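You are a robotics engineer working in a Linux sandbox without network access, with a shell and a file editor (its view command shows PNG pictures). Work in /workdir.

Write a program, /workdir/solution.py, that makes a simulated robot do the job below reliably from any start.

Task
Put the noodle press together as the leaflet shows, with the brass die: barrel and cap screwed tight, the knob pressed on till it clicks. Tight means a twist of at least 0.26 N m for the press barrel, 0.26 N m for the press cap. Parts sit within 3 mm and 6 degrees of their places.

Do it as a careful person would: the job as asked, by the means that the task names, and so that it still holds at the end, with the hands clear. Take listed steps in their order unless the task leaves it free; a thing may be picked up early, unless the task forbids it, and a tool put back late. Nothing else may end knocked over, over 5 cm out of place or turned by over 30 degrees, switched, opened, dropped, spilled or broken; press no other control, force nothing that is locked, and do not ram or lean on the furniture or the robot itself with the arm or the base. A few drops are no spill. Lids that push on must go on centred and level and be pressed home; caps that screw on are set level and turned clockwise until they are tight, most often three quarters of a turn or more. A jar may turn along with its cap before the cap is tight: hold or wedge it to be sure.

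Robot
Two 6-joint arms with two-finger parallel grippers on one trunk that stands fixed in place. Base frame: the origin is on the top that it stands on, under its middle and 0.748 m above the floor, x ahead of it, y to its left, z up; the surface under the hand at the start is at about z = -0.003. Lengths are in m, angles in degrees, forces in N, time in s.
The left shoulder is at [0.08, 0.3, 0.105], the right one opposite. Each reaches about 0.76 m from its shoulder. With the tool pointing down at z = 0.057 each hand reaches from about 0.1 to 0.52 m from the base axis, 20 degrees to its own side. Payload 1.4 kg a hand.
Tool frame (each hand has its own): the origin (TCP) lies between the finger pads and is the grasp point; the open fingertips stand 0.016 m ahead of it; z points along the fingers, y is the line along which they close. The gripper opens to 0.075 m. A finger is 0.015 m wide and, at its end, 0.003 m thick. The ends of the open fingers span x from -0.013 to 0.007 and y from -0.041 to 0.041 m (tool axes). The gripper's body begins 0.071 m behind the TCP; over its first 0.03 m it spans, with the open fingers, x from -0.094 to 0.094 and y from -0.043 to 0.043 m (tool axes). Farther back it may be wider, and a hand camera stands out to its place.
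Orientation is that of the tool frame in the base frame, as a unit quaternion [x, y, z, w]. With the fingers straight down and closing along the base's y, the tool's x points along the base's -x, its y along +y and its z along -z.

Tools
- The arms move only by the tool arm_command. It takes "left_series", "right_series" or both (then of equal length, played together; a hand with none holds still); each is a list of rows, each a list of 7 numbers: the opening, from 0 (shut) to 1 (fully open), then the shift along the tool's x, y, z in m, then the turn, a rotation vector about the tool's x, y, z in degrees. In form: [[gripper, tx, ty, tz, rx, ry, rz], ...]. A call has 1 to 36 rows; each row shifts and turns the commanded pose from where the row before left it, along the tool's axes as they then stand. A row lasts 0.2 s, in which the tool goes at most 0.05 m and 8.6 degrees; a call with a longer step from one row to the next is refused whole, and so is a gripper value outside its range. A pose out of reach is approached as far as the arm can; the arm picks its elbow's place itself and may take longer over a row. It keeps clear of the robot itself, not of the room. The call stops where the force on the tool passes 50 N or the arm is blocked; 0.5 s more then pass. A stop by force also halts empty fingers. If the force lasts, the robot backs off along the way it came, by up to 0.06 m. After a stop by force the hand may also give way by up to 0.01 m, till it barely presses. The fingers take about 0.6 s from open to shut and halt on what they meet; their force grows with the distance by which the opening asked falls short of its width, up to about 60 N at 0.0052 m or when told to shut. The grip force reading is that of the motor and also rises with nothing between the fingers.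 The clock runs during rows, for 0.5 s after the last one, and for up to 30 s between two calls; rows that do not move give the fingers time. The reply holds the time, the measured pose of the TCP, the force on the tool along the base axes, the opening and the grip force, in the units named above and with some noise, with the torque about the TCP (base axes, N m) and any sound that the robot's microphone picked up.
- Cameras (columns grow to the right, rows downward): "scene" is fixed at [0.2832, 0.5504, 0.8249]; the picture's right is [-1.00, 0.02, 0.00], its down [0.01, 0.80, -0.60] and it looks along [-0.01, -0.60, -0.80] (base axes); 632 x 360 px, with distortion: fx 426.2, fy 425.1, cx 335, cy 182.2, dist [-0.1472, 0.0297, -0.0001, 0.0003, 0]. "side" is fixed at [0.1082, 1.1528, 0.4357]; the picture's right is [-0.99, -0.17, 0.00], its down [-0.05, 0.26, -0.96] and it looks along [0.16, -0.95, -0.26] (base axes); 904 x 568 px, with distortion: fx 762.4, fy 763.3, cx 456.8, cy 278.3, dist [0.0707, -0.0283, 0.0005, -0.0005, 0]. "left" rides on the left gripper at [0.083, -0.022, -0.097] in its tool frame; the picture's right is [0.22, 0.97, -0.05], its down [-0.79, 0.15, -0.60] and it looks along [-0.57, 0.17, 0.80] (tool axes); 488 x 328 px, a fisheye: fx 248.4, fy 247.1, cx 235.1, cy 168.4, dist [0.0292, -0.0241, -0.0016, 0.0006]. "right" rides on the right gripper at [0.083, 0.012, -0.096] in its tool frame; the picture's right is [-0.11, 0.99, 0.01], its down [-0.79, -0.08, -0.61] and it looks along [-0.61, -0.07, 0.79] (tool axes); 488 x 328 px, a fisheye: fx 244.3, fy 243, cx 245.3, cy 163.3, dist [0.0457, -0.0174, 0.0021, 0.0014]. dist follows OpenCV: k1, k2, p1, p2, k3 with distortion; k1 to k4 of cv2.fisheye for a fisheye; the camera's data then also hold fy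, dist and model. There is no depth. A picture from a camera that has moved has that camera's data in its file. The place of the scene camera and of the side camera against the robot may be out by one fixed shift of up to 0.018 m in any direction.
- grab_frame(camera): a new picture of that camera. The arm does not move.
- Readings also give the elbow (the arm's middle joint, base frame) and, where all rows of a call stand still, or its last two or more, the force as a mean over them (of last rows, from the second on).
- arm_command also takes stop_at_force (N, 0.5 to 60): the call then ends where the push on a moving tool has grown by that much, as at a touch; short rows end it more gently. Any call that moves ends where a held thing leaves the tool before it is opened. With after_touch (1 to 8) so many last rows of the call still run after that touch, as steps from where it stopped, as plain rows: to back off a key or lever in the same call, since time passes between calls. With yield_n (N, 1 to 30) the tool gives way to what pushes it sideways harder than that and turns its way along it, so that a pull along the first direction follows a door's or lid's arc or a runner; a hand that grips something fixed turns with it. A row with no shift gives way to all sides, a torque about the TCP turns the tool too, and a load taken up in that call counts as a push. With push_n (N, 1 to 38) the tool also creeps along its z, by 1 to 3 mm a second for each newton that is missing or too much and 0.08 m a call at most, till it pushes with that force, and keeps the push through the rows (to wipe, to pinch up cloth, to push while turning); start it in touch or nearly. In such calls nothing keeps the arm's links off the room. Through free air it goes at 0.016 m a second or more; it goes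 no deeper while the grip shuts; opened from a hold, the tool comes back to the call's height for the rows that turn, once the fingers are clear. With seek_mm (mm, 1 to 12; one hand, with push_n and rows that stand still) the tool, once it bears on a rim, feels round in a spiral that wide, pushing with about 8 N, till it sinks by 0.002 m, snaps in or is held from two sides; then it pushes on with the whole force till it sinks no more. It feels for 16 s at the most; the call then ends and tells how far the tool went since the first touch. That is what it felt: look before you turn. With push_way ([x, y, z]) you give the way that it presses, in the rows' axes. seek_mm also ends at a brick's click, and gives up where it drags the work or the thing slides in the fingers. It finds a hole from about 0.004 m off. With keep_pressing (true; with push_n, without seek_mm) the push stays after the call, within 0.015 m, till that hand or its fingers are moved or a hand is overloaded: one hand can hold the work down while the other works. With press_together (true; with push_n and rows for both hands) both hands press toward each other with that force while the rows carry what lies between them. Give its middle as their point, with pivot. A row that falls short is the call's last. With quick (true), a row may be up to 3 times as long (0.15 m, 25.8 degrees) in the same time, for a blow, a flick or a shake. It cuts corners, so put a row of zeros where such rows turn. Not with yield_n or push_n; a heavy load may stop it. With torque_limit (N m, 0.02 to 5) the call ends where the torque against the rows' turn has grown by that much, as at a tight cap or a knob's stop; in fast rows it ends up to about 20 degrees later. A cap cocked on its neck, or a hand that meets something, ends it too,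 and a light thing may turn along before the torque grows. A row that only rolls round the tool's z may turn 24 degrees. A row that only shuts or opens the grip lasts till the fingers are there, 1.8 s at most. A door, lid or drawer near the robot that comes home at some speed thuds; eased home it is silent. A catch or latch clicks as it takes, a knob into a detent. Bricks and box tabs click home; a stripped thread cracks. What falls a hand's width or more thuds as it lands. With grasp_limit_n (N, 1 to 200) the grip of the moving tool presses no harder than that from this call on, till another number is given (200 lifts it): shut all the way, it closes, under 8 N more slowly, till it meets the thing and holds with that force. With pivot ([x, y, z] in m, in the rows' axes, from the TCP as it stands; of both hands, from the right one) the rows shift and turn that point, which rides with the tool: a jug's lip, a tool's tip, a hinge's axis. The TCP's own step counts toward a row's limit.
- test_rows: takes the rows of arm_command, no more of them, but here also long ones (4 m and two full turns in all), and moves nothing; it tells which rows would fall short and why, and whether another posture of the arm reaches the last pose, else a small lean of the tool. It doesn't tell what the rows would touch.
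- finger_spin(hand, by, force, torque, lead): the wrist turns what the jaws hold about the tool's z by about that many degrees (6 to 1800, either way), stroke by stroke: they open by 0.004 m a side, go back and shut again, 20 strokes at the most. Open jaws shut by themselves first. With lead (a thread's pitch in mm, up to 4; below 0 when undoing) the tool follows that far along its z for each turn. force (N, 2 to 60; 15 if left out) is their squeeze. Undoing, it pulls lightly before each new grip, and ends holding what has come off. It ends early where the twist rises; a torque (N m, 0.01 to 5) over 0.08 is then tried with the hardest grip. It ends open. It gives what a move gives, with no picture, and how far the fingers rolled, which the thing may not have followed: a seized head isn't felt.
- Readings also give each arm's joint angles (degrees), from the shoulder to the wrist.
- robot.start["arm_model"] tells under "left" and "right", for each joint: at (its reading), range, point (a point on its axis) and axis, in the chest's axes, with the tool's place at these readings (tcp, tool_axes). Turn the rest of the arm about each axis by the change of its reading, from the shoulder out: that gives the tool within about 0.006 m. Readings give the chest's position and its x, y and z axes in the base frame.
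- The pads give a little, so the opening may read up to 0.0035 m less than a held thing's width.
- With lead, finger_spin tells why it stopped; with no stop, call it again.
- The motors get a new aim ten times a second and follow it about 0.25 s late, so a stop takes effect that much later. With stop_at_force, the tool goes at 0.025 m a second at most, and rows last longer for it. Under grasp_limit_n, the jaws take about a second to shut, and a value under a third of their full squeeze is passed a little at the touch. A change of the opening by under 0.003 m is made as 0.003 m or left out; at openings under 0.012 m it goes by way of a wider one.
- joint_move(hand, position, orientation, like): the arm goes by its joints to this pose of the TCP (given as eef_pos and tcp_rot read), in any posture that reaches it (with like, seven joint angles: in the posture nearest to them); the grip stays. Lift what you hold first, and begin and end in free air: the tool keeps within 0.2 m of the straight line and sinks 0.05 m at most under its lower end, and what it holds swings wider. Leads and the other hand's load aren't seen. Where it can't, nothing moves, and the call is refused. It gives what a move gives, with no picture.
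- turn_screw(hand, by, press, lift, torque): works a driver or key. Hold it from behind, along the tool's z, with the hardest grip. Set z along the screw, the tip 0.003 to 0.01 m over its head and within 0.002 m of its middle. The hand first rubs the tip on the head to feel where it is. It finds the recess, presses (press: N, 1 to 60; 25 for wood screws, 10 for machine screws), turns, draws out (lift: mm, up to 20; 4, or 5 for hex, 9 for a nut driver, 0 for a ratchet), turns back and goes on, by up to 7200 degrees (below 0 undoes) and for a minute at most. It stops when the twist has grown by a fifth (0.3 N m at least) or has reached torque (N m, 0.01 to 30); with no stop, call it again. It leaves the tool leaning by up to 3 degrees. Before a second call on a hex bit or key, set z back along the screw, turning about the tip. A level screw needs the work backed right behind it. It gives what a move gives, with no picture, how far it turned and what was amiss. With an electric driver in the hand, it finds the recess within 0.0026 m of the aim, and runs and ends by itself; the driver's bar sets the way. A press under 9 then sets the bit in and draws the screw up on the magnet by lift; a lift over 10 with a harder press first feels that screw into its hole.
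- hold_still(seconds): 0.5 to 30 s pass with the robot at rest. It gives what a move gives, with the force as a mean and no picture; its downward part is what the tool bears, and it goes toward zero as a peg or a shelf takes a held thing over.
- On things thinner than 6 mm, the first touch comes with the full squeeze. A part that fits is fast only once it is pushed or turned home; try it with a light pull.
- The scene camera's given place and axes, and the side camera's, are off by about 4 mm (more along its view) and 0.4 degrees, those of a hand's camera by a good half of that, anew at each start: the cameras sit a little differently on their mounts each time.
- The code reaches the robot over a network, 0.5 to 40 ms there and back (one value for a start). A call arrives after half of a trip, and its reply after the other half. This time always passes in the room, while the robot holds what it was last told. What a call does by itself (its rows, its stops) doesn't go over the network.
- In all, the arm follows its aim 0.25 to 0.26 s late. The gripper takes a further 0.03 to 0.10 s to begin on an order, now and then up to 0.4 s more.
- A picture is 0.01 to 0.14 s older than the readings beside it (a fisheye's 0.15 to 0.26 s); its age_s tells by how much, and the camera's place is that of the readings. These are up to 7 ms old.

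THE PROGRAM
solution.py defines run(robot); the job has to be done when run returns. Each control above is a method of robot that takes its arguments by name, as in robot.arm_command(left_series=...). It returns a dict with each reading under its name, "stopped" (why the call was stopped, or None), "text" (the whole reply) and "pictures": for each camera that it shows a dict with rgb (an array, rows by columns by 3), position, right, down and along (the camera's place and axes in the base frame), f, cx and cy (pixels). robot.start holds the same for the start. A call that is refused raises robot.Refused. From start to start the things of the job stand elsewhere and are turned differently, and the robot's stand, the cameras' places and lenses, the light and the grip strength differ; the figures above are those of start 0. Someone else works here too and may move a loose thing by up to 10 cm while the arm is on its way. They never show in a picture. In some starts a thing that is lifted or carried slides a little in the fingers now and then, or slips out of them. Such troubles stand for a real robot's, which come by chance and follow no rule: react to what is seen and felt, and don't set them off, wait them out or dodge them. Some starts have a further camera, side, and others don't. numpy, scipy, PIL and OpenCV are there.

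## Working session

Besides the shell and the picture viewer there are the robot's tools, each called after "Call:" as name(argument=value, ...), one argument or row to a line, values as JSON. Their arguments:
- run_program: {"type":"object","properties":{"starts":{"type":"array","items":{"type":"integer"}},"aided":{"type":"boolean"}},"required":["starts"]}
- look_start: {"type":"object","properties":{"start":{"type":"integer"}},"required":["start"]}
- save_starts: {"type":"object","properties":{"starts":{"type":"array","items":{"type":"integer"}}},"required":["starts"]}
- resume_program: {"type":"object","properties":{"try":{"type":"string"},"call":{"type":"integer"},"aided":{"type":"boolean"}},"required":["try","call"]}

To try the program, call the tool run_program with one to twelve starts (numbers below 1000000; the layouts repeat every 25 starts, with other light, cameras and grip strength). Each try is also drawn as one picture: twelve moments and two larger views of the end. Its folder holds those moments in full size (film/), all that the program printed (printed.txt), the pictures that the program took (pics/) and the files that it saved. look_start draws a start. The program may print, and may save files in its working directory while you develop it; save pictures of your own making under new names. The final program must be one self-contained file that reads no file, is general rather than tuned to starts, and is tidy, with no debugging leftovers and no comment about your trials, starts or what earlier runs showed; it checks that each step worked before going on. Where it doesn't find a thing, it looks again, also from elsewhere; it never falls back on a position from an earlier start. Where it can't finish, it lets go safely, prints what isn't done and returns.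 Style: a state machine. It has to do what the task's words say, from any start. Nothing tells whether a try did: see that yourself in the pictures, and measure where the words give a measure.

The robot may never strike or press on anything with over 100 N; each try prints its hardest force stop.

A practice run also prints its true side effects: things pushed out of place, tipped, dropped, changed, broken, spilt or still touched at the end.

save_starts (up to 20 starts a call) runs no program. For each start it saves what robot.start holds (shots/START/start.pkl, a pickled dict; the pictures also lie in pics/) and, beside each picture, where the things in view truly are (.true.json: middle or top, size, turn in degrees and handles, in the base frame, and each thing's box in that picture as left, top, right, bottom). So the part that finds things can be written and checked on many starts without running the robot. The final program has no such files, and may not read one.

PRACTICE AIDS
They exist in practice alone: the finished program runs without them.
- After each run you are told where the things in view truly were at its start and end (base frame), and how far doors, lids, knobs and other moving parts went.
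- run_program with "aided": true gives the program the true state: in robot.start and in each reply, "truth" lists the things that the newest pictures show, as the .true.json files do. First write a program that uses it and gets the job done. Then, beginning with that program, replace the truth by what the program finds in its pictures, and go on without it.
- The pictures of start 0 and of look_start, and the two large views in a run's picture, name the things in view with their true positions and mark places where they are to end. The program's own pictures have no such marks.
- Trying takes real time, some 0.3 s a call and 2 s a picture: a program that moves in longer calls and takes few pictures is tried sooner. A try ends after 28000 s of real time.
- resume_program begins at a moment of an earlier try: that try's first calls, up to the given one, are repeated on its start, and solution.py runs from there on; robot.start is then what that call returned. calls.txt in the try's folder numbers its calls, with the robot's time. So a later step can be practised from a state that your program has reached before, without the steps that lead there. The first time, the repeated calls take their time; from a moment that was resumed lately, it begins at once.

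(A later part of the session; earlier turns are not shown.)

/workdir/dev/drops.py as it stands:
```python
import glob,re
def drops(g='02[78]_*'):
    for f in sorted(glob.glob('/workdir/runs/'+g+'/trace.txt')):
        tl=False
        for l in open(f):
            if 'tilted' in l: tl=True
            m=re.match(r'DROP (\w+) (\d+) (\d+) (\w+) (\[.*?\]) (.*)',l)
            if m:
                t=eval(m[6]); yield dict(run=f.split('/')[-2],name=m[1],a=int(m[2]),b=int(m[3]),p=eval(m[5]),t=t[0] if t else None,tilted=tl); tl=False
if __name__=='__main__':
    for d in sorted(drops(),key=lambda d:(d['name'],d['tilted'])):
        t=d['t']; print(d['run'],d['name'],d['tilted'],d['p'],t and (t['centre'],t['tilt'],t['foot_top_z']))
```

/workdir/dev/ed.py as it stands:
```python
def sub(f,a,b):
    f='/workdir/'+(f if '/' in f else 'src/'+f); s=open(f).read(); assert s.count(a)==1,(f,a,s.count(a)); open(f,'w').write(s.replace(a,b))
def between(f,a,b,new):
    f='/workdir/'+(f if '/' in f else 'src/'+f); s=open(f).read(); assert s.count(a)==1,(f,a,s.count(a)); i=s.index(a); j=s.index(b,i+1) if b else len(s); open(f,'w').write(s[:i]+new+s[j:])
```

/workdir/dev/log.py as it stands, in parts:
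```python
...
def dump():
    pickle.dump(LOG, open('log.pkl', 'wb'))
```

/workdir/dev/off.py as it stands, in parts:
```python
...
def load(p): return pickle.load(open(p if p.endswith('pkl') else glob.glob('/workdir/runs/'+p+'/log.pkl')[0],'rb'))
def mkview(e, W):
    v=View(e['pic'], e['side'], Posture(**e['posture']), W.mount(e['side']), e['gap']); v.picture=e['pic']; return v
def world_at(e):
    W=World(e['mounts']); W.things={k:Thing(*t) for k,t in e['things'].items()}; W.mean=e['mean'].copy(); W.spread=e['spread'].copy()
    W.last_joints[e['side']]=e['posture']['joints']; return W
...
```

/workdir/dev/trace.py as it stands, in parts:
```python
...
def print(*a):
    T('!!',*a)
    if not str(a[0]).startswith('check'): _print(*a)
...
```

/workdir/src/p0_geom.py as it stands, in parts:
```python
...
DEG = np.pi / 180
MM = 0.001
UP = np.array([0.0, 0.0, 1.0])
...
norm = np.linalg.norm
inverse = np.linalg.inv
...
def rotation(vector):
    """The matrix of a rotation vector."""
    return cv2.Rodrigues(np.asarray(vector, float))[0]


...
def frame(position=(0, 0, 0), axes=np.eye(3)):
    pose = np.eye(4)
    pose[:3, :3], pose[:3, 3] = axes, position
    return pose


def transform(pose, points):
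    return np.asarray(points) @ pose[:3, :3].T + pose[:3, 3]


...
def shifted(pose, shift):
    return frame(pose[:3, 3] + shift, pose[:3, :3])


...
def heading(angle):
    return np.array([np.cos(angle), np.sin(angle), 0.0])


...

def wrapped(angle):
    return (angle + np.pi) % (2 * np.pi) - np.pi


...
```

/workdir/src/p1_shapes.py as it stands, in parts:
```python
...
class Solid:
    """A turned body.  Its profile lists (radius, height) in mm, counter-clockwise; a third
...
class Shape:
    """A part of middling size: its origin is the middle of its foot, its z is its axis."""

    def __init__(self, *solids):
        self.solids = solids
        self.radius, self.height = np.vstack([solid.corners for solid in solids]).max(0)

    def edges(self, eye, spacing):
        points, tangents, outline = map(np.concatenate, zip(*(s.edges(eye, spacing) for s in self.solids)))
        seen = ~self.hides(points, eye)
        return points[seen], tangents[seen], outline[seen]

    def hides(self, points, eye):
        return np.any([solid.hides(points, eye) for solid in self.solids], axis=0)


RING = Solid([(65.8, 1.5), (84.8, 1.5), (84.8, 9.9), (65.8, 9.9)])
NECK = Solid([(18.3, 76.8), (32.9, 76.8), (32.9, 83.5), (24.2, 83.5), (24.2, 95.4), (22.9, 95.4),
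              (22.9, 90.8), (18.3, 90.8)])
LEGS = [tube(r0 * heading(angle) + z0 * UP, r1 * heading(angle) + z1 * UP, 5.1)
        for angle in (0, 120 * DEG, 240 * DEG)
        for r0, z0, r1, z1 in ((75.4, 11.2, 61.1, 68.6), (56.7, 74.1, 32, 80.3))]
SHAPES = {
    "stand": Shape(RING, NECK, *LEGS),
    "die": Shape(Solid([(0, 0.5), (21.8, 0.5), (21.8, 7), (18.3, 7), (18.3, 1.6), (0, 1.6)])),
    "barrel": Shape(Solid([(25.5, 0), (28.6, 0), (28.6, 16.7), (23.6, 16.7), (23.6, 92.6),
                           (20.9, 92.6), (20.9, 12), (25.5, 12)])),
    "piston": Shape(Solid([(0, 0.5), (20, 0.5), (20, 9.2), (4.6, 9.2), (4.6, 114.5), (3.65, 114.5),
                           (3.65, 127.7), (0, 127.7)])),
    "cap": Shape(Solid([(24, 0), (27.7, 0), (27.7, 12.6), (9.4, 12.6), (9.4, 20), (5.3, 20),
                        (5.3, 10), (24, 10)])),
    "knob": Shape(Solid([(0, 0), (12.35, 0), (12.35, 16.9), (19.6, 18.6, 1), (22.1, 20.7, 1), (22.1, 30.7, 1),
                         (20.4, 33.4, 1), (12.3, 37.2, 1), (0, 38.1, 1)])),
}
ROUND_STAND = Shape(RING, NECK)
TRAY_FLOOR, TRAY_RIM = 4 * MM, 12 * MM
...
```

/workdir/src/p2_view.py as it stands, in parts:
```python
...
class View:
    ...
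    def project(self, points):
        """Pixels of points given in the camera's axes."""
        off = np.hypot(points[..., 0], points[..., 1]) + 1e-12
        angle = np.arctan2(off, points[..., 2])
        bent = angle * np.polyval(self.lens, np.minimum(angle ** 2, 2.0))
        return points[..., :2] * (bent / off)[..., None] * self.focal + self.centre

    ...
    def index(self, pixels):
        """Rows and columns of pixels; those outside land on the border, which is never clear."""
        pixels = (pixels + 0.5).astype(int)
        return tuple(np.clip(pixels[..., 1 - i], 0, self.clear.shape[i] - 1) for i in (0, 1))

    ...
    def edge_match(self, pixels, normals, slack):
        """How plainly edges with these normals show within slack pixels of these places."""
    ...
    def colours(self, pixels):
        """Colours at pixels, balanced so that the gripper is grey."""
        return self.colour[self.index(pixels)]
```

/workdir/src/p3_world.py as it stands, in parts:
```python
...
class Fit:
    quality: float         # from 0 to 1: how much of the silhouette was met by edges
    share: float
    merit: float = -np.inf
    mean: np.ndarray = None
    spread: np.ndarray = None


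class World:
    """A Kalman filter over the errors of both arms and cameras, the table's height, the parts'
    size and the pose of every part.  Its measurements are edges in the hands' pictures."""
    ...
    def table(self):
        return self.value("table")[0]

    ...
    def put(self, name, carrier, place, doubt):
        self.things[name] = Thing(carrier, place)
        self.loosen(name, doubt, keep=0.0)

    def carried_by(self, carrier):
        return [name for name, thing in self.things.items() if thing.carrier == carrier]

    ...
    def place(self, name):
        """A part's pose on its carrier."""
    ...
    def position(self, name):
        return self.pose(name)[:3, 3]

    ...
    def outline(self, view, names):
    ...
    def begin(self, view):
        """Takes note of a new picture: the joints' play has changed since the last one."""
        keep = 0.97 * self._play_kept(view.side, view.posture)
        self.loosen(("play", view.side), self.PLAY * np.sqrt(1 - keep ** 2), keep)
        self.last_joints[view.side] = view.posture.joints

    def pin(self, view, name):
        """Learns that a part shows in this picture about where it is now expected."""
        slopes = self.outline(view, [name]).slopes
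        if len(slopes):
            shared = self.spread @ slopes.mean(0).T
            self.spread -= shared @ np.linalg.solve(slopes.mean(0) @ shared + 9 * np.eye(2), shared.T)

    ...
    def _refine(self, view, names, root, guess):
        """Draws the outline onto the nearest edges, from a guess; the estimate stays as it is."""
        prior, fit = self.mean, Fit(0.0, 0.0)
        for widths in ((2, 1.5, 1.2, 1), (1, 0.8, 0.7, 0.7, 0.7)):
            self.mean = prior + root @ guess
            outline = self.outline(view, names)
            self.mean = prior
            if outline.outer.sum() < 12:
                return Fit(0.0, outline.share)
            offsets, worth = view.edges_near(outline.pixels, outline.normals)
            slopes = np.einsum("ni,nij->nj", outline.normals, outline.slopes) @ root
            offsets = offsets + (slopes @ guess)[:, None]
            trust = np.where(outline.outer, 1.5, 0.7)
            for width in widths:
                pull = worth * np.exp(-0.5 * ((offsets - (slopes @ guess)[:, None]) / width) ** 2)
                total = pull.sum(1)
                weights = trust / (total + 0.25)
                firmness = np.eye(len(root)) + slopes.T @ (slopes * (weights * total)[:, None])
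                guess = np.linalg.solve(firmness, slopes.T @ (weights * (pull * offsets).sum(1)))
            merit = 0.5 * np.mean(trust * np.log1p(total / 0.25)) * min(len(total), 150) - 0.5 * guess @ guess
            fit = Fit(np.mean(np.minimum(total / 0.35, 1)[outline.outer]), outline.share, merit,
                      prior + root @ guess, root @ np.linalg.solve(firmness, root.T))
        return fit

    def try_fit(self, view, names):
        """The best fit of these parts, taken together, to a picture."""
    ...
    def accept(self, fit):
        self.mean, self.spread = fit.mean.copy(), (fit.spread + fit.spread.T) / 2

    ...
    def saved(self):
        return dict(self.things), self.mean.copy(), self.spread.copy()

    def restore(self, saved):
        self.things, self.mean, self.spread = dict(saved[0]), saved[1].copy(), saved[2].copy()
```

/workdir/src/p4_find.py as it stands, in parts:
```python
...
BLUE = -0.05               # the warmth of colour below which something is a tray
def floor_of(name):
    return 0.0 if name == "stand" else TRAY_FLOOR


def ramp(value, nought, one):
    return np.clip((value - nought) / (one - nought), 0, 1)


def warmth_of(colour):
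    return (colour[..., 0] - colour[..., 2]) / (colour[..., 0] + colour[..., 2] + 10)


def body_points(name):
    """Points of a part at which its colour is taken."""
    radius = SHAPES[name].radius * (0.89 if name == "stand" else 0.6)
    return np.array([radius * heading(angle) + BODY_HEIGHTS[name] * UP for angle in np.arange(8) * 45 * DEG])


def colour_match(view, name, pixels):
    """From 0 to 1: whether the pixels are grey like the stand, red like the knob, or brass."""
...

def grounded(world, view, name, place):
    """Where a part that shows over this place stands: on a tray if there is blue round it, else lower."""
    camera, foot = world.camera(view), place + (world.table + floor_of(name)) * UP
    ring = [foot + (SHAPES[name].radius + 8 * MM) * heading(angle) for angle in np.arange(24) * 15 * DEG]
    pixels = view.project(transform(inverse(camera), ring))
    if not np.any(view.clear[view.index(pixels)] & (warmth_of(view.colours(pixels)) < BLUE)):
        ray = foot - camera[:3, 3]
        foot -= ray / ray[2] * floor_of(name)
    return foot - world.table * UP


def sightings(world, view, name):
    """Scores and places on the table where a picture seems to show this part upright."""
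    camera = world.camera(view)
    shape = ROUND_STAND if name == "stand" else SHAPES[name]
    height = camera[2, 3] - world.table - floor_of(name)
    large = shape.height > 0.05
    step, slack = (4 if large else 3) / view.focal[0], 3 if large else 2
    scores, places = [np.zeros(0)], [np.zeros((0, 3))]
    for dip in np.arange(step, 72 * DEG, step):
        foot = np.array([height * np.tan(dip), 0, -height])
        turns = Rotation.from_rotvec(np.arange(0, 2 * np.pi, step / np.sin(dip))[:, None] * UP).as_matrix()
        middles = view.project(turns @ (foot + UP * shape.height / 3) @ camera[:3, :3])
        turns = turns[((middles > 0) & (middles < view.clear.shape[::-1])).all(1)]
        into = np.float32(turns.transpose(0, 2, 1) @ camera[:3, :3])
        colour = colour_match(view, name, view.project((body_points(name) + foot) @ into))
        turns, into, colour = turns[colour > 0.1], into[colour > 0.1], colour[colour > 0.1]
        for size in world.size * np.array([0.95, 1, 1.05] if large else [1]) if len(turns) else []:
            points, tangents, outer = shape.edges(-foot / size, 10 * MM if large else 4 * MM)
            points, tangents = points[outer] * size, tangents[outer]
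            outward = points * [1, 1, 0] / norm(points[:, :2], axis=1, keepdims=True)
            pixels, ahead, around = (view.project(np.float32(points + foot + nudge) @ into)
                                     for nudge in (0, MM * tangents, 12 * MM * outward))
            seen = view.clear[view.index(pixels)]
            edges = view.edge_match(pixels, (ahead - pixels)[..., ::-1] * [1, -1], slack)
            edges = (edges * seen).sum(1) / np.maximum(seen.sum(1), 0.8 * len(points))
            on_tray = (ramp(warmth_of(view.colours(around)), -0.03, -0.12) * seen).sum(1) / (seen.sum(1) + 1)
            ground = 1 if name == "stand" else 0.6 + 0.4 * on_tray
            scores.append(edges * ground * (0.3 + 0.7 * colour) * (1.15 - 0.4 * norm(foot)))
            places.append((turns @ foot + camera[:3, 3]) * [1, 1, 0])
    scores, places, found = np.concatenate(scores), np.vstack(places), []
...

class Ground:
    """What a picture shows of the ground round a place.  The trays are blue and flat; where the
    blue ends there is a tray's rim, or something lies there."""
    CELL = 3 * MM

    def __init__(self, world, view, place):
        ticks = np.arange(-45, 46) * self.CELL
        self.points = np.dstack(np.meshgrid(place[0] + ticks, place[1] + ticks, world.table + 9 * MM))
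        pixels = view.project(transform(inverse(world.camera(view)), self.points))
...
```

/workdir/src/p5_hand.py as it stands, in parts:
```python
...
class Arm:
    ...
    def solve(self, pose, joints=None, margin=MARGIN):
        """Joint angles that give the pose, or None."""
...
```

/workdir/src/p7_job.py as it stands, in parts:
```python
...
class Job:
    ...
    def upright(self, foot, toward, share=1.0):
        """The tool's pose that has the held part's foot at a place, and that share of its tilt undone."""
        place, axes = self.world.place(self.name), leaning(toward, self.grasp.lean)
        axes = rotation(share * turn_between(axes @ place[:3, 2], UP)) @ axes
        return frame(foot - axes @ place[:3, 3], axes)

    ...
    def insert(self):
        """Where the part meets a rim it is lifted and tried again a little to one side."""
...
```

View /tmp/m.png

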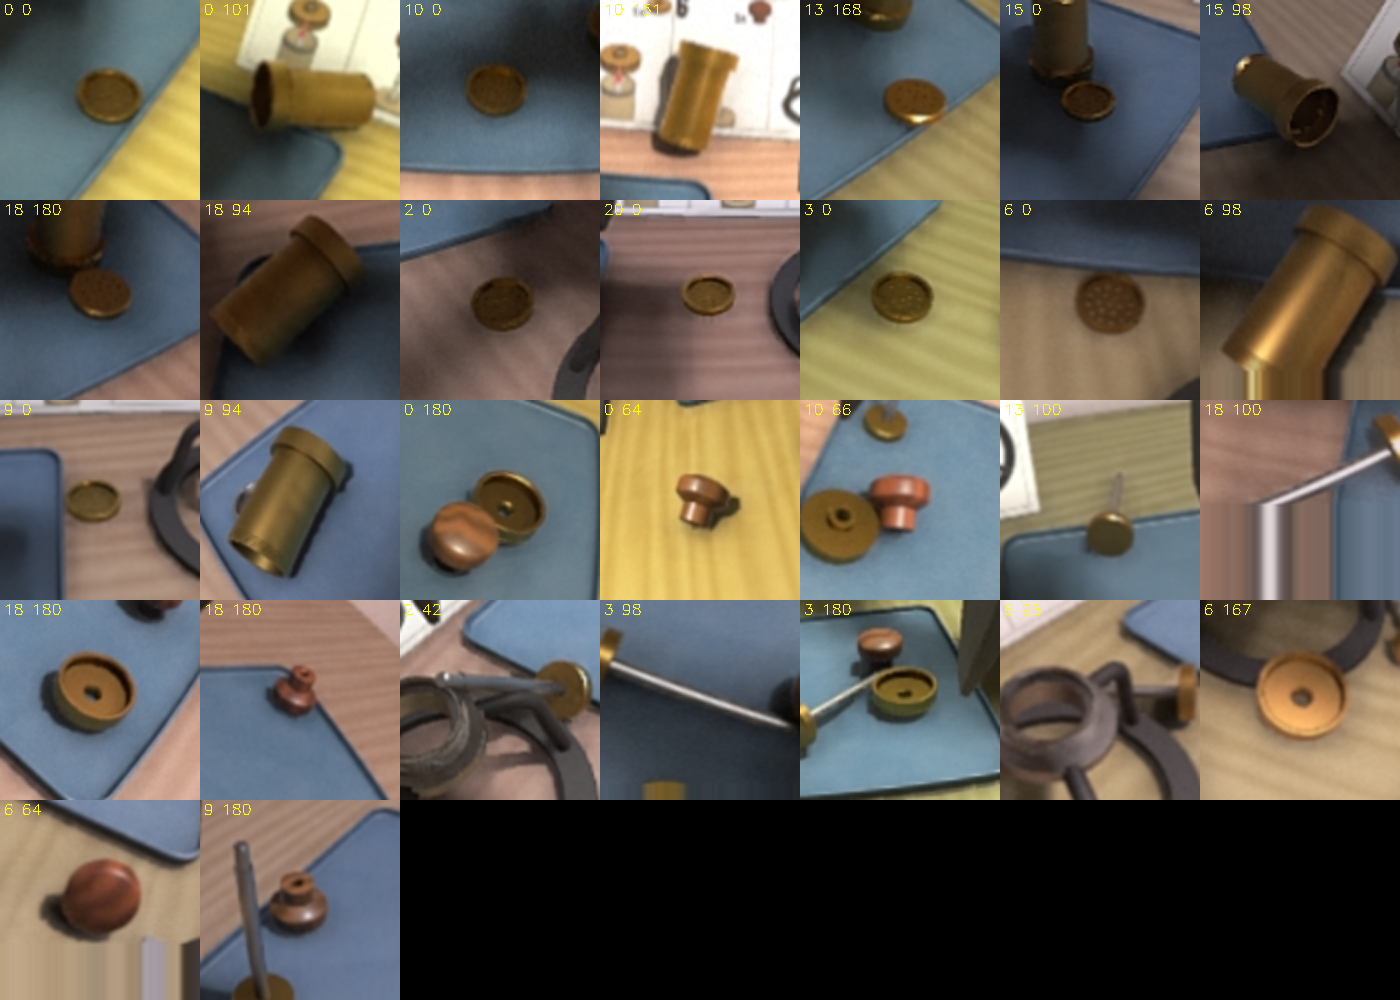

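```bash
cd /workdir && cp -r src src_026 && python3 - <<'E'
import sys; sys.path.insert(0,'dev')
from ed import *
sub('p1_shapes.py','''    """A part of middling size: its origin is the middle of its foot, its z is its axis."""

    def __init__(self, *solids):
        self.solids = solids
        self.radius, self.height = np.vstack([solid.corners for solid in solids]).max(0)
''','''    """A part of middling size: its origin is the middle of its foot, its z is its axis.
    Falls are the tilts from upright, in degrees, at which it can come to rest."""

    def __init__(self, *solids, falls=()):
        self.solids, self.falls = solids, np.array(falls) * DEG
        self.corners = np.vstack([solid.corners for solid in solids])
        self.radius, self.height = self.corners.max(0)

    def ground(self, axis, height):
        """From its origin to the ground under the point of its axis at that height."""
        depth = max(0, *self.corners @ [norm(axis[:2]), -axis[2]])
        return height * axis * [1, 1, 0] - depth * UP
''')
between('p1_shapes.py','SHAPES = {','ROUND_STAND','''SHAPES = {
    "stand": Shape(RING, NECK, *LEGS),
    "die": Shape(Solid([(0, 0.5), (21.8, 0.5), (21.8, 7), (18.3, 7), (18.3, 1.6), (0, 1.6)]), falls=[180, 90]),
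    "barrel": Shape(Solid([(25.5, 0), (28.6, 0), (28.6, 16.7), (23.6, 16.7), (23.6, 92.6),
                           (20.9, 92.6), (20.9, 12), (25.5, 12)]), falls=[180, 95]),
    "piston": Shape(Solid([(0, 0.5), (20, 0.5), (20, 9.2), (4.6, 9.2), (4.6, 114.5), (3.65, 114.5),
                           (3.65, 127.7), (0, 127.7)]), falls=[98]),
    "cap": Shape(Solid([(24, 0), (27.7, 0), (27.7, 12.6), (9.4, 12.6), (9.4, 20), (5.3, 20),
                        (5.3, 10), (24, 10)]), falls=[180, 90]),
    "knob": Shape(Solid([(0, 0), (12.35, 0), (12.35, 16.9), (19.6, 18.6, 1), (22.1, 20.7, 1), (22.1, 30.7, 1),
                         (20.4, 33.4, 1), (12.3, 37.2, 1), (0, 38.1, 1)]), falls=[180, 90, 65]),
}
''')
sub('p0_geom.py','''def wrapped(angle):''','''def tilt_of(pose):
    """How far the z of a pose is from upright."""
    return np.arctan2(norm(pose[:2, 2]), pose[2, 2])


def wrapped(angle):''')
between('p4_find.py','def grounded(','class Ground','''def grounded(world, view, name, place):
    """A part that shows so on a tray is there if there is blue round it, else lower, on the table."""
    camera, foot = world.camera(view), place[:3, 3] * [1, 1, 0] + (world.table + floor_of(name)) * UP
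    ring = [foot + (SHAPES[name].radius + 8 * MM) * heading(angle) for angle in np.arange(24) * 15 * DEG]
    pixels = view.project(transform(inverse(camera), ring))
    if np.any(view.clear[view.index(pixels)] & (warmth_of(view.colours(pixels)) < BLUE)):
        return place
    ray = foot - camera[:3, 3]
    return shifted(place, -ray / ray[2] * floor_of(name))


def outline_match(view, shape, pose, size, into):
    """How plainly a picture shows a silhouette, and how blue it is round it, for a pose that is
    given from the camera's place and for each of several turns into the camera's axes."""
    points, tangents, outer = shape.edges(inverse(pose)[:3, 3] / size, 10 * MM if shape.height > 0.05 else 4 * MM)
    points, tangents = points[outer] * size, tangents[outer]
    outward = points * [1, 1, 0] / norm(points[:, :2], axis=1, keepdims=True)
    pixels, ahead, around = (view.project(np.float32(transform(pose, points + nudge)) @ into)
                             for nudge in (0, MM * tangents, 12 * MM * outward))
    seen = view.clear[view.index(pixels)]
    edges = view.edge_match(pixels, (ahead - pixels)[..., ::-1] * [1, -1], 3 if shape.height > 0.05 else 2)
    blue = ramp(warmth_of(view.colours(around)), -0.03, -0.12)
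    return (edges * seen).sum(1) / np.maximum(seen.sum(1), 0.8 * len(points)), (blue * seen).sum(1) / (seen.sum(1) + 1)


def sightings(world, view, name, tilt, anywhere):
    """Scores and places on the table where a picture seems to show a part with this tilt.
    Unless it may be anywhere, places on a tray score higher."""
    camera = world.camera(view)
    shape = ROUND_STAND if name == "stand" else SHAPES[name]
    height = camera[2, 3] - world.table - floor_of(name)
    large, lying = shape.height > 0.05, np.sin(tilt) > 0.5
    step = (4 if large else 3) / view.focal[0]
    sizes = world.size * np.array([0.95, 1, 1.05] if large and not lying else [1])
    yaws = np.arange(0, 360, 8 if large else 20) * DEG if lying else [0]
    scores, places, found = [np.zeros(0)], [np.zeros((0, 3, 4))], []
    for dip in np.arange(step, 72 * DEG, step):
        foot = np.array([height * np.tan(dip), 0, -height])
        turns = Rotation.from_rotvec(np.arange(0, 2 * np.pi, step / np.sin(dip))[:, None] * UP).as_matrix()
        middles = view.project(turns @ (foot + UP * shape.height / 3) @ camera[:3, :3])
        turns = turns[((middles > 0) & (middles < view.clear.shape[::-1])).all(1)]
        into = np.float32(turns.transpose(0, 2, 1) @ camera[:3, :3])
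        for size, yaw in product(sizes, yaws) if len(turns) else []:
            axes = rotation(UP * yaw) @ rotation([0, tilt, 0])
            pose = frame(foot - size * shape.ground(axes[:, 2], shape.height / 2), axes)
            colour = colour_match(view, name, view.project(transform(pose, body_points(name)) @ into))
            likely = colour > 0.1
            if likely.any():
                edges, blue = outline_match(view, shape, pose, size, into[likely])
                ground = 1 if anywhere else 0.6 + 0.4 * blue
                score = edges * ground * (0.3 + 0.7 * colour[likely]) * (1.15 - 0.4 * norm(foot))
                scores.append(score[score > 0.3])
                places.append(turns[likely][score > 0.3] @ pose[:3])
    scores, places = np.concatenate(scores), np.concatenate(places)
    places[:, :, 3] += camera[:3, 3] - world.table * UP
    middles = (places @ [0, 0, shape.height / 2, 1])[:, :2]
    for other in world.carried_by("table"):
        room = max(SHAPES[other].radius, shape.radius) + 10 * MM
        scores[norm(middles - world.position(other)[:2], axis=1) < room] = 0
    while len(found) < 3 and scores.any():
        best = scores.argmax()
        found.append((scores[best], grounded(world, view, name, frame(places[best, :, 3], places[best, :, :3]))))
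        scores[norm(middles - middles[best], axis=1) < 0.03] = 0
    return found


def adopt(world, view, name, place, doubt):
    """Enters a sighting into the estimate; returns how the whole outline of the part fits there."""
    before, trials = world.saved(), []
    for yaw in np.arange(0, 120, 20) * DEG if name == "stand" else [0]:
        world.restore(before)
        world.begin(view)
        world.put(name, "table", place @ frame(axes=rotation(UP * yaw)), doubt)
        world.pin(view, name)
        trials.append((world.try_fit(view, [name]), world.saved()))
    fit, state = max(trials, key=lambda trial: trial[0].merit)
    world.restore(state)
    return fit


def confirm(world, views, name, place, doubt):
    """Fits a sighting to its own picture, the first, and to the others.  Returns the fits to
    those that show it, if most of those that should do so bear it out."""
    fits, votes = [], -0.5
    for view in views:
        if fits:
            world.begin(view)
        fit = world.try_fit(view, [name]) if fits else adopt(world, view, name, place, doubt)
        if fit.share > 0.5 or not fits:
            if fit.quality > 0.65:
                world.accept(fit)
                fits.append(fit)
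            votes += 1 if fit.quality > 0.65 else -1
            if not fits:
                break
    return fits if votes > 0 else []


''')
sub('p3_world.py','''    spread: np.ndarray = None


class World''','''    spread: np.ndarray = None
    inner: tuple = None


class World''')
sub('p3_world.py','''root @ np.linalg.solve(firmness, root.T))
''','''root @ np.linalg.solve(firmness, root.T), (total, outline.outer))
''')
E
cd dev; cat > t15.py <<'E'
from off import *
from drops import drops
import os
from multiprocessing import Pool
cv2.setNumThreads(1)
def work(d):
    t=d['t']; name=d['name']
    L=load(d['run']); W=world_at(L[d['b']-1]); views=[mkview(e,W) for e in L[d['a']:d['b']]]
    t0=time.time()
    seen={tilt:sorted([(s,p,i) for i,v in enumerate(views) for s,p in sightings(W,v,name,tilt,True)],key=lambda x:-x[0])[:5] for tilt in [0,*SHAPES[name].falls]}
    return d,seen,time.time()-t0
if __name__=='__main__':
    D=[d for d in drops() if d['t']]+[dict(run='026_start206',name='die',a=19,b=22,t=dict(centre=[.155,.326,.001],tilt=180))]
    with Pool(os.cpu_count()) as p: R=p.map(work,D,1)
    pickle.dump(R,open('/tmp/seen.pkl','wb'))
    for d,seen,dt in sorted(R,key=lambda r:(r[0]['name'],r[0]['t']['tilt'])):
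        c=np.array(d['t']['centre'][:2]); sh=SHAPES[d['name']]
        print(d['run'],d['name'],d['t']['tilt'],'%.0fs'%dt,' | '.join('%.0f: '%(k/DEG)+' '.join('%.2f@%.0f'%(s,1e3*norm(transform(p,UP*sh.height/2)[:2]-c)) for s,p,i in v[:3]) for k,v in seen.items()))
E
nproc; OMP_NUM_THREADS=1 OPENBLAS_NUM_THREADS=1 python3 t15.py
```

```text
2
027_start13 barrel 0 10s 0: 0.88@10 0.87@12 0.85@18 | 180: 0.70@15 0.69@18 0.65@15 | 95: 0.69@28 0.69@33 0.68@30
027_start2 barrel 0 8s 0: 0.88@7 0.88@12 0.87@11 | 180: 0.75@7 0.73@12 0.71@14 | 95: 0.73@11 0.72@31 0.71@19
027_start20 barrel 0 9s 0: 0.93@5 0.91@3 0.88@5 | 180: 0.71@3 0.67@8 0.66@7 | 95: 0.74@9 0.68@21 0.66@15
027_start18 barrel 94 10s 0: 0.43@404 0.40@293 0.38@30 | 180: 0.43@75 0.42@45 0.41@34 | 95: 0.80@8 0.65@11 0.60@9
027_start9 barrel 94 11s 0: 0.47@233 0.41@267 0.39@270 | 180: 0.46@229 0.43@76 0.42@263 | 95: 0.81@8 0.81@11 0.54@46
027_start15 barrel 98 11s 0: 0.53@20 0.50@43 0.49@645 | 180: 0.50@75 0.50@14 0.49@33 | 95: 0.80@16 0.79@20 0.70@12
027_start6 barrel 98 11s 0: 0.46@327 0.44@289 0.42@29 | 180: 0.47@314 0.41@277 0.40@237 | 95: 0.77@7 0.65@4 0.57@339
027_start0 barrel 101 13s 0: 0.61@11 0.50@17 0.47@137 | 180: 0.52@18 0.49@14 0.48@19 | 95: 0.69@14 0.69@21 0.68@18
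027_start10 barrel 151 10s 0: 0.64@17 0.50@6 0.49@34 | 180: 0.53@8 0.48@13 0.43@37 | 95: 0.66@24 0.65@19 0.59@45
028_start10 cap 0 7s 0: 0.84@4 0.80@7 0.80@1 | 180: 0.78@12 0.75@9 0.74@12 | 90: 0.72@23 0.72@24 0.67@18
028_start13 cap 0 7s 0: 0.85@14 0.82@12 0.80@13 | 180: 0.79@13 0.78@19 0.72@449 | 90: 0.70@26 0.64@20 0.63@17
028_start9 cap 0 7s 0: 0.83@7 0.82@8 0.81@8 | 180: 0.82@13 0.77@12 0.67@10 | 90: 0.67@26 0.59@406 0.58@413
028_start6 cap 167 7s 0: 0.66@445 0.59@3 0.56@6 | 180: 0.69@3 0.67@6 0.63@429 | 90: 0.63@7 0.61@11 0.56@8
028_start0 cap 180 8s 0: 0.67@6 0.62@13 0.51@255 | 180: 0.71@9 0.66@13 0.53@241 | 90: 0.68@21 0.59@543 0.58@285
028_start18 cap 180 6s 0: 0.73@8 0.69@9 0.66@576 | 180: 0.81@10 0.79@14 0.65@562 | 90: 0.74@28 0.69@30 0.62@413
028_start3 cap 180 5s 0: 0.71@4 0.69@6 0.63@618 | 180: 0.84@5 0.80@6 0.63@603 | 90: 0.72@20 0.68@23 0.60@461
027_start0 die 0 6s 0: 0.75@8 0.74@8 0.72@8 | 180: 0.89@13 0.89@4 0.88@8 | 90: 0.85@12 0.83@8 0.83@18
027_start10 die 0 5s 0: 0.79@6 0.79@6 0.72@2 | 180: 0.94@6 0.90@7 0.86@7 | 90: 0.89@17 0.87@12 0.78@11
027_start15 die 0 5s 0: 0.75@16 0.71@322 0.70@12 | 180: 0.82@9 0.80@12 0.75@13 | 90: 0.82@264 0.80@20 0.80@27
027_start2 die 0 3s 0: 0.84@7 0.83@8 0.78@6 | 180: 0.88@8 0.85@7 0.77@6 | 90: 0.79@16 0.76@22 0.76@20
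027_start20 die 0 4s 0: 0.84@7 0.81@6 0.69@9 | 180: 0.87@7 0.83@6 0.76@4 | 90: 0.79@241 0.71@23 0.70@25
027_start3 die 0 5s 0: 0.88@3 0.81@1 0.80@5 | 180: 0.89@1 0.89@3 0.85@2 | 90: 0.86@20 0.82@16 0.79@22
027_start6 die 0 5s 0: 0.80@8 0.78@8 0.74@5 | 180: 0.87@8 0.86@8 0.84@4 | 90: 0.77@15 0.77@316 0.72@421
027_start9 die 0 6s 0: 0.82@9 0.79@15 0.78@17 | 180: 0.83@9 0.83@10 0.81@10 | 90: 0.75@303 0.72@30 0.71@21
027_start13 die 168 4s 0: 0.76@11 0.71@13 0.70@15 | 180: 0.87@16 0.81@15 0.77@13 | 90: 0.90@7 0.84@11 0.71@328
027_start18 die 180 4s 0: 0.79@8 0.76@4 0.74@3 | 180: 0.87@8 0.81@7 0.80@5 | 90: 0.79@19 0.76@20 0.71@290
026_start206 die 180 5s 0: 0.75@5 0.67@629 0.66@455 | 180: 0.85@5 0.74@629 0.71@455 | 90: 0.78@421 0.68@400 0.64@414
028_start0 knob 64 13s 0: 0.42@415 0.42@422 0.37@691 | 180: 0.47@442 0.39@436 0.35@4 | 90: 0.54@435 0.53@425 0.49@10 | 65: 0.56@2 0.55@435 0.52@10
028_start6 knob 64 11s 0: 0.76@7 0.69@593 0.58@454 | 180: 0.75@2 0.51@703 0.47@610 | 90: 0.69@590 0.66@7 0.61@672 | 65: 0.85@2 0.74@594 0.56@454
028_start10 knob 66 13s 0: 0.58@11 0.49@23 0.48@350 | 180: 0.50@4 0.50@4 0.50@398 | 90: 0.64@11 0.63@357 0.62@378 | 65: 0.66@5 0.64@6 0.62@357
028_start13 knob 91 8s 0: 0.55@566 0.49@372 0.43@387 | 180: 0.48@611 0.41@412 0.35@489 | 90: 0.58@489 0.58@566 0.49@546 | 65: 0.60@566 0.56@477 0.50@546
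028_start18 knob 180 13s 0: 0.66@485 0.57@25 0.50@8 | 180: 0.72@10 0.57@8 0.53@493 | 90: 0.68@479 0.67@10 0.60@22 | 65: 0.69@479 0.68@10 0.63@7
028_start9 knob 180 12s 0: 0.58@24 0.57@26 0.48@23 | 180: 0.69@5 0.67@5 0.65@5 | 90: 0.73@10 0.70@13 0.63@11 | 65: 0.66@11 0.66@12 0.57@10
028_start0 piston 0 11s 0: 0.88@6 0.84@7 0.84@10 | 98: 0.80@42 0.79@41 0.68@31
028_start10 piston 0 9s 0: 0.85@5 0.82@3 0.82@2 | 98: 0.80@39 0.78@43 0.78@44
028_start9 piston 0 10s 0: 0.87@3 0.84@4 0.80@4 | 98: 0.81@42 0.78@36 0.77@37
028_start2 piston 42 8s 0: 0.49@225 0.49@487 0.48@53 | 98: 0.69@90 0.68@78 0.67@71
028_start3 piston 98 10s 0: 0.50@221 0.50@659 0.48@259 | 98: 0.77@427 0.72@419 0.68@4
028_start6 piston 98 10s 0: 0.50@277 0.49@211 0.48@495 | 98: 0.66@257 0.65@128 0.61@275
028_start13 piston 100 9s 0: 0.45@53 0.44@530 0.41@426 | 98: 0.76@19 0.70@17 0.68@64
028_start18 piston 100 8s 0: 0.63@246 0.60@225 0.56@277 | 98: 0.77@292 0.74@277 0.71@293
```

```bash
cd /workdir && ls && cat build.sh && wc -l src/* src_026/* && diff -r src src_026 | head -400
```

```text
__pycache__
build.sh
dev
pics
runs
shots
solution.py
src
src_026
src_ctx2
start0
tools_truth.py
#!/bin/bash
# build.sh [dev files...]
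cd /workdir; cat src/p*.py "$@" > solution.py; python3 -m py_compile solution.py
   102 src/p0_geom.py
   125 src/p1_shapes.py
   103 src/p2_view.py
   341 src/p3_world.py
   164 src/p4_find.py
   247 src/p5_hand.py
   203 src/p6_plan.py
   485 src/p7_job.py
    97 src_026/p0_geom.py
   118 src_026/p1_shapes.py
   103 src_026/p2_view.py
   340 src_026/p3_world.py
   157 src_026/p4_find.py
   247 src_026/p5_hand.py
   203 src_026/p6_plan.py
   485 src_026/p7_job.py
  3520 total
diff -r src/p0_geom.py src_026/p0_geom.py
89,93d88
< def tilt_of(pose):
<     """How far the z of a pose is from upright."""
<     return np.arctan2(norm(pose[:2, 2]), pose[2, 2])
< 
< 
diff -r src/p1_shapes.py src_026/p1_shapes.py
74,75c74
<     """A part of middling size: its origin is the middle of its foot, its z is its axis.
<     Falls are the tilts from upright, in degrees, at which it can come to rest."""
---
>     """A part of middling size: its origin is the middle of its foot, its z is its axis."""
77,85c76,78
<     def __init__(self, *solids, falls=()):
<         self.solids, self.falls = solids, np.array(falls) * DEG
<         self.corners = np.vstack([solid.corners for solid in solids])
<         self.radius, self.height = self.corners.max(0)
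< 
<     def ground(self, axis, height):
<         """From its origin to the ground under the point of its axis at that height."""
<         depth = max(0, *self.corners @ [norm(axis[:2]), -axis[2]])
<         return height * axis * [1, 1, 0] - depth * UP
---
>     def __init__(self, *solids):
>         self.solids = solids
>         self.radius, self.height = np.vstack([solid.corners for solid in solids]).max(0)
104c97
<     "die": Shape(Solid([(0, 0.5), (21.8, 0.5), (21.8, 7), (18.3, 7), (18.3, 1.6), (0, 1.6)]), falls=[180, 90]),
---
>     "die": Shape(Solid([(0, 0.5), (21.8, 0.5), (21.8, 7), (18.3, 7), (18.3, 1.6), (0, 1.6)])),
106c99
<                            (20.9, 92.6), (20.9, 12), (25.5, 12)]), falls=[180, 95]),
---
>                            (20.9, 92.6), (20.9, 12), (25.5, 12)])),
108c101
<                            (3.65, 127.7), (0, 127.7)]), falls=[98]),
---
>                            (3.65, 127.7), (0, 127.7)])),
110c103
<                         (5.3, 10), (24, 10)]), falls=[180, 90]),
---
>                         (5.3, 10), (24, 10)])),
112c105
<                          (20.4, 33.4, 1), (12.3, 37.2, 1), (0, 38.1, 1)]), falls=[180, 90, 65]),
---
>                          (20.4, 33.4, 1), (12.3, 37.2, 1), (0, 38.1, 1)])),
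diff -r src/p3_world.py src_026/p3_world.py
29d28
<     inner: tuple = None
287c286
<                       prior + root @ guess, root @ np.linalg.solve(firmness, root.T), (total, outline.outer))
---
>                       prior + root @ guess, root @ np.linalg.solve(firmness, root.T))
diff -r src/p4_find.py src_026/p4_find.py
37,38c37,38
<     """A part that shows so on a tray is there if there is blue round it, else lower, on the table."""
<     camera, foot = world.camera(view), place[:3, 3] * [1, 1, 0] + (world.table + floor_of(name)) * UP
---
>     """Where a part that shows over this place stands: on a tray if there is blue round it, else lower."""
>     camera, foot = world.camera(view), place + (world.table + floor_of(name)) * UP
41,63c41,48
<     if np.any(view.clear[view.index(pixels)] & (warmth_of(view.colours(pixels)) < BLUE)):
<         return place
<     ray = foot - camera[:3, 3]
<     return shifted(place, -ray / ray[2] * floor_of(name))
< 
< 
< def outline_match(view, shape, pose, size, into):
<     """How plainly a picture shows a silhouette, and how blue it is round it, for a pose that is
<     given from the camera's place and for each of several turns into the camera's axes."""
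<     points, tangents, outer = shape.edges(inverse(pose)[:3, 3] / size, 10 * MM if shape.height > 0.05 else 4 * MM)
<     points, tangents = points[outer] * size, tangents[outer]
<     outward = points * [1, 1, 0] / norm(points[:, :2], axis=1, keepdims=True)
<     pixels, ahead, around = (view.project(np.float32(transform(pose, points + nudge)) @ into)
<                              for nudge in (0, MM * tangents, 12 * MM * outward))
<     seen = view.clear[view.index(pixels)]
<     edges = view.edge_match(pixels, (ahead - pixels)[..., ::-1] * [1, -1], 3 if shape.height > 0.05 else 2)
<     blue = ramp(warmth_of(view.colours(around)), -0.03, -0.12)
<     return (edges * seen).sum(1) / np.maximum(seen.sum(1), 0.8 * len(points)), (blue * seen).sum(1) / (seen.sum(1) + 1)
< 
< 
< def sightings(world, view, name, tilt, anywhere):
<     """Scores and places on the table where a picture seems to show a part with this tilt.
<     Unless it may be anywhere, places on a tray score higher."""
---
>     if not np.any(view.clear[view.index(pixels)] & (warmth_of(view.colours(pixels)) < BLUE)):
>         ray = foot - camera[:3, 3]
>         foot -= ray / ray[2] * floor_of(name)
>     return foot - world.table * UP
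> 
> 
> def sightings(world, view, name):
>     """Scores and places on the table where a picture seems to show this part upright."""
67,71c52,54
<     large, lying = shape.height > 0.05, np.sin(tilt) > 0.5
<     step = (4 if large else 3) / view.focal[0]
<     sizes = world.size * np.array([0.95, 1, 1.05] if large and not lying else [1])
<     yaws = np.arange(0, 360, 8 if large else 20) * DEG if lying else [0]
<     scores, places, found = [np.zeros(0)], [np.zeros((0, 3, 4))], []
---
>     large = shape.height > 0.05
>     step, slack = (4 if large else 3) / view.focal[0], 3 if large else 2
>     scores, places = [np.zeros(0)], [np.zeros((0, 3))]
78,91c61,76
<         for size, yaw in product(sizes, yaws) if len(turns) else []:
<             axes = rotation(UP * yaw) @ rotation([0, tilt, 0])
<             pose = frame(foot - size * shape.ground(axes[:, 2], shape.height / 2), axes)
<             colour = colour_match(view, name, view.project(transform(pose, body_points(name)) @ into))
<             likely = colour > 0.1
<             if likely.any():
<                 edges, blue = outline_match(view, shape, pose, size, into[likely])
<                 ground = 1 if anywhere else 0.6 + 0.4 * blue
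<                 score = edges * ground * (0.3 + 0.7 * colour[likely]) * (1.15 - 0.4 * norm(foot))
<                 scores.append(score[score > 0.3])
<                 places.append(turns[likely][score > 0.3] @ pose[:3])
<     scores, places = np.concatenate(scores), np.concatenate(places)
<     places[:, :, 3] += camera[:3, 3] - world.table * UP
<     middles = (places @ [0, 0, shape.height / 2, 1])[:, :2]
---
>         colour = colour_match(view, name, view.project((body_points(name) + foot) @ into))
>         turns, into, colour = turns[colour > 0.1], into[colour > 0.1], colour[colour > 0.1]
>         for size in world.size * np.array([0.95, 1, 1.05] if large else [1]) if len(turns) else []:
>             points, tangents, outer = shape.edges(-foot / size, 10 * MM if large else 4 * MM)
>             points, tangents = points[outer] * size, tangents[outer]
>             outward = points * [1, 1, 0] / norm(points[:, :2], axis=1, keepdims=True)
>             pixels, ahead, around = (view.project(np.float32(points + foot + nudge) @ into)
>                                      for nudge in (0, MM * tangents, 12 * MM * outward))
>             seen = view.clear[view.index(pixels)]
>             edges = view.edge_match(pixels, (ahead - pixels)[..., ::-1] * [1, -1], slack)
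>             edges = (edges * seen).sum(1) / np.maximum(seen.sum(1), 0.8 * len(points))
>             on_tray = (ramp(warmth_of(view.colours(around)), -0.03, -0.12) * seen).sum(1) / (seen.sum(1) + 1)
>             ground = 1 if name == "stand" else 0.6 + 0.4 * on_tray
>             scores.append(edges * ground * (0.3 + 0.7 * colour) * (1.15 - 0.4 * norm(foot)))
>             places.append((turns @ foot + camera[:3, 3]) * [1, 1, 0])
>     scores, places, found = np.concatenate(scores), np.vstack(places), []
94c79
<         scores[norm(middles - world.position(other)[:2], axis=1) < room] = 0
---
>         scores[norm((places - world.position(other))[:, :2], axis=1) < room] = 0
97,98c82,83
<         found.append((scores[best], grounded(world, view, name, frame(places[best, :, 3], places[best, :, :3]))))
<         scores[norm(middles - middles[best], axis=1) < 0.03] = 0
---
>         found.append((scores[best], grounded(world, view, name, places[best])))
>         scores[norm(places - places[best], axis=1) < 0.03] = 0
102,103c87,88
< def adopt(world, view, name, place, doubt):
<     """Enters a sighting into the estimate; returns how the whole outline of the part fits there."""
---
> def adopt(world, view, name, place):
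>     """Enters a sighting into the estimate if the whole outline of the part fits there."""
108c93,94
<         world.put(name, "table", place @ frame(axes=rotation(UP * yaw)), doubt)
---
>         doubt = [0.1, 0.1, 0, 0, 0, 8 * DEG] if name == "stand" else [0.1, 0.1, 0.3 * MM, 0, 0, 0]
>         world.put(name, "table", frame(place, rotation(UP * yaw)), doubt)
111a98,99
>     if fit.quality < 0.65:
>         return False
113c101,102
<     return fit
---
>     world.accept(fit)
>     return True
116,131c105,124
< def confirm(world, views, name, place, doubt):
<     """Fits a sighting to its own picture, the first, and to the others.  Returns the fits to
<     those that show it, if most of those that should do so bear it out."""
<     fits, votes = [], -0.5
<     for view in views:
<         if fits:
<             world.begin(view)
<         fit = world.try_fit(view, [name]) if fits else adopt(world, view, name, place, doubt)
<         if fit.share > 0.5 or not fits:
<             if fit.quality > 0.65:
<                 world.accept(fit)
<                 fits.append(fit)
<             votes += 1 if fit.quality > 0.65 else -1
<             if not fits:
<                 break
<     return fits if votes > 0 else []
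---
> def find(world, views, name, near=None):
>     """Looks for a part in the pictures; a sighting counts if most other pictures bear it out."""
>     seen = [(score, place, view) for view in views for score, place in sightings(world, view, name)
>             if score > 0.55 or near is not None and score > 0.35 and norm((place - near)[:2]) < 0.13]
>     before = world.saved()
>     for _, place, view in sorted(seen, key=lambda sighting: -sighting[0])[:5]:
>         if adopt(world, view, name, place):
>             votes = 0.5
>             for other in views:
>                 if other is not view:
>                     world.begin(other)
>                     fit = world.try_fit(other, [name])
>                     if fit.share > 0.5:
>                         votes += 1 if fit.quality > 0.65 else -1
>                         if fit.quality > 0.65:
>                             world.accept(fit)
>             if votes > 0:
>                 return True
>         world.restore(before)
>     return False
```

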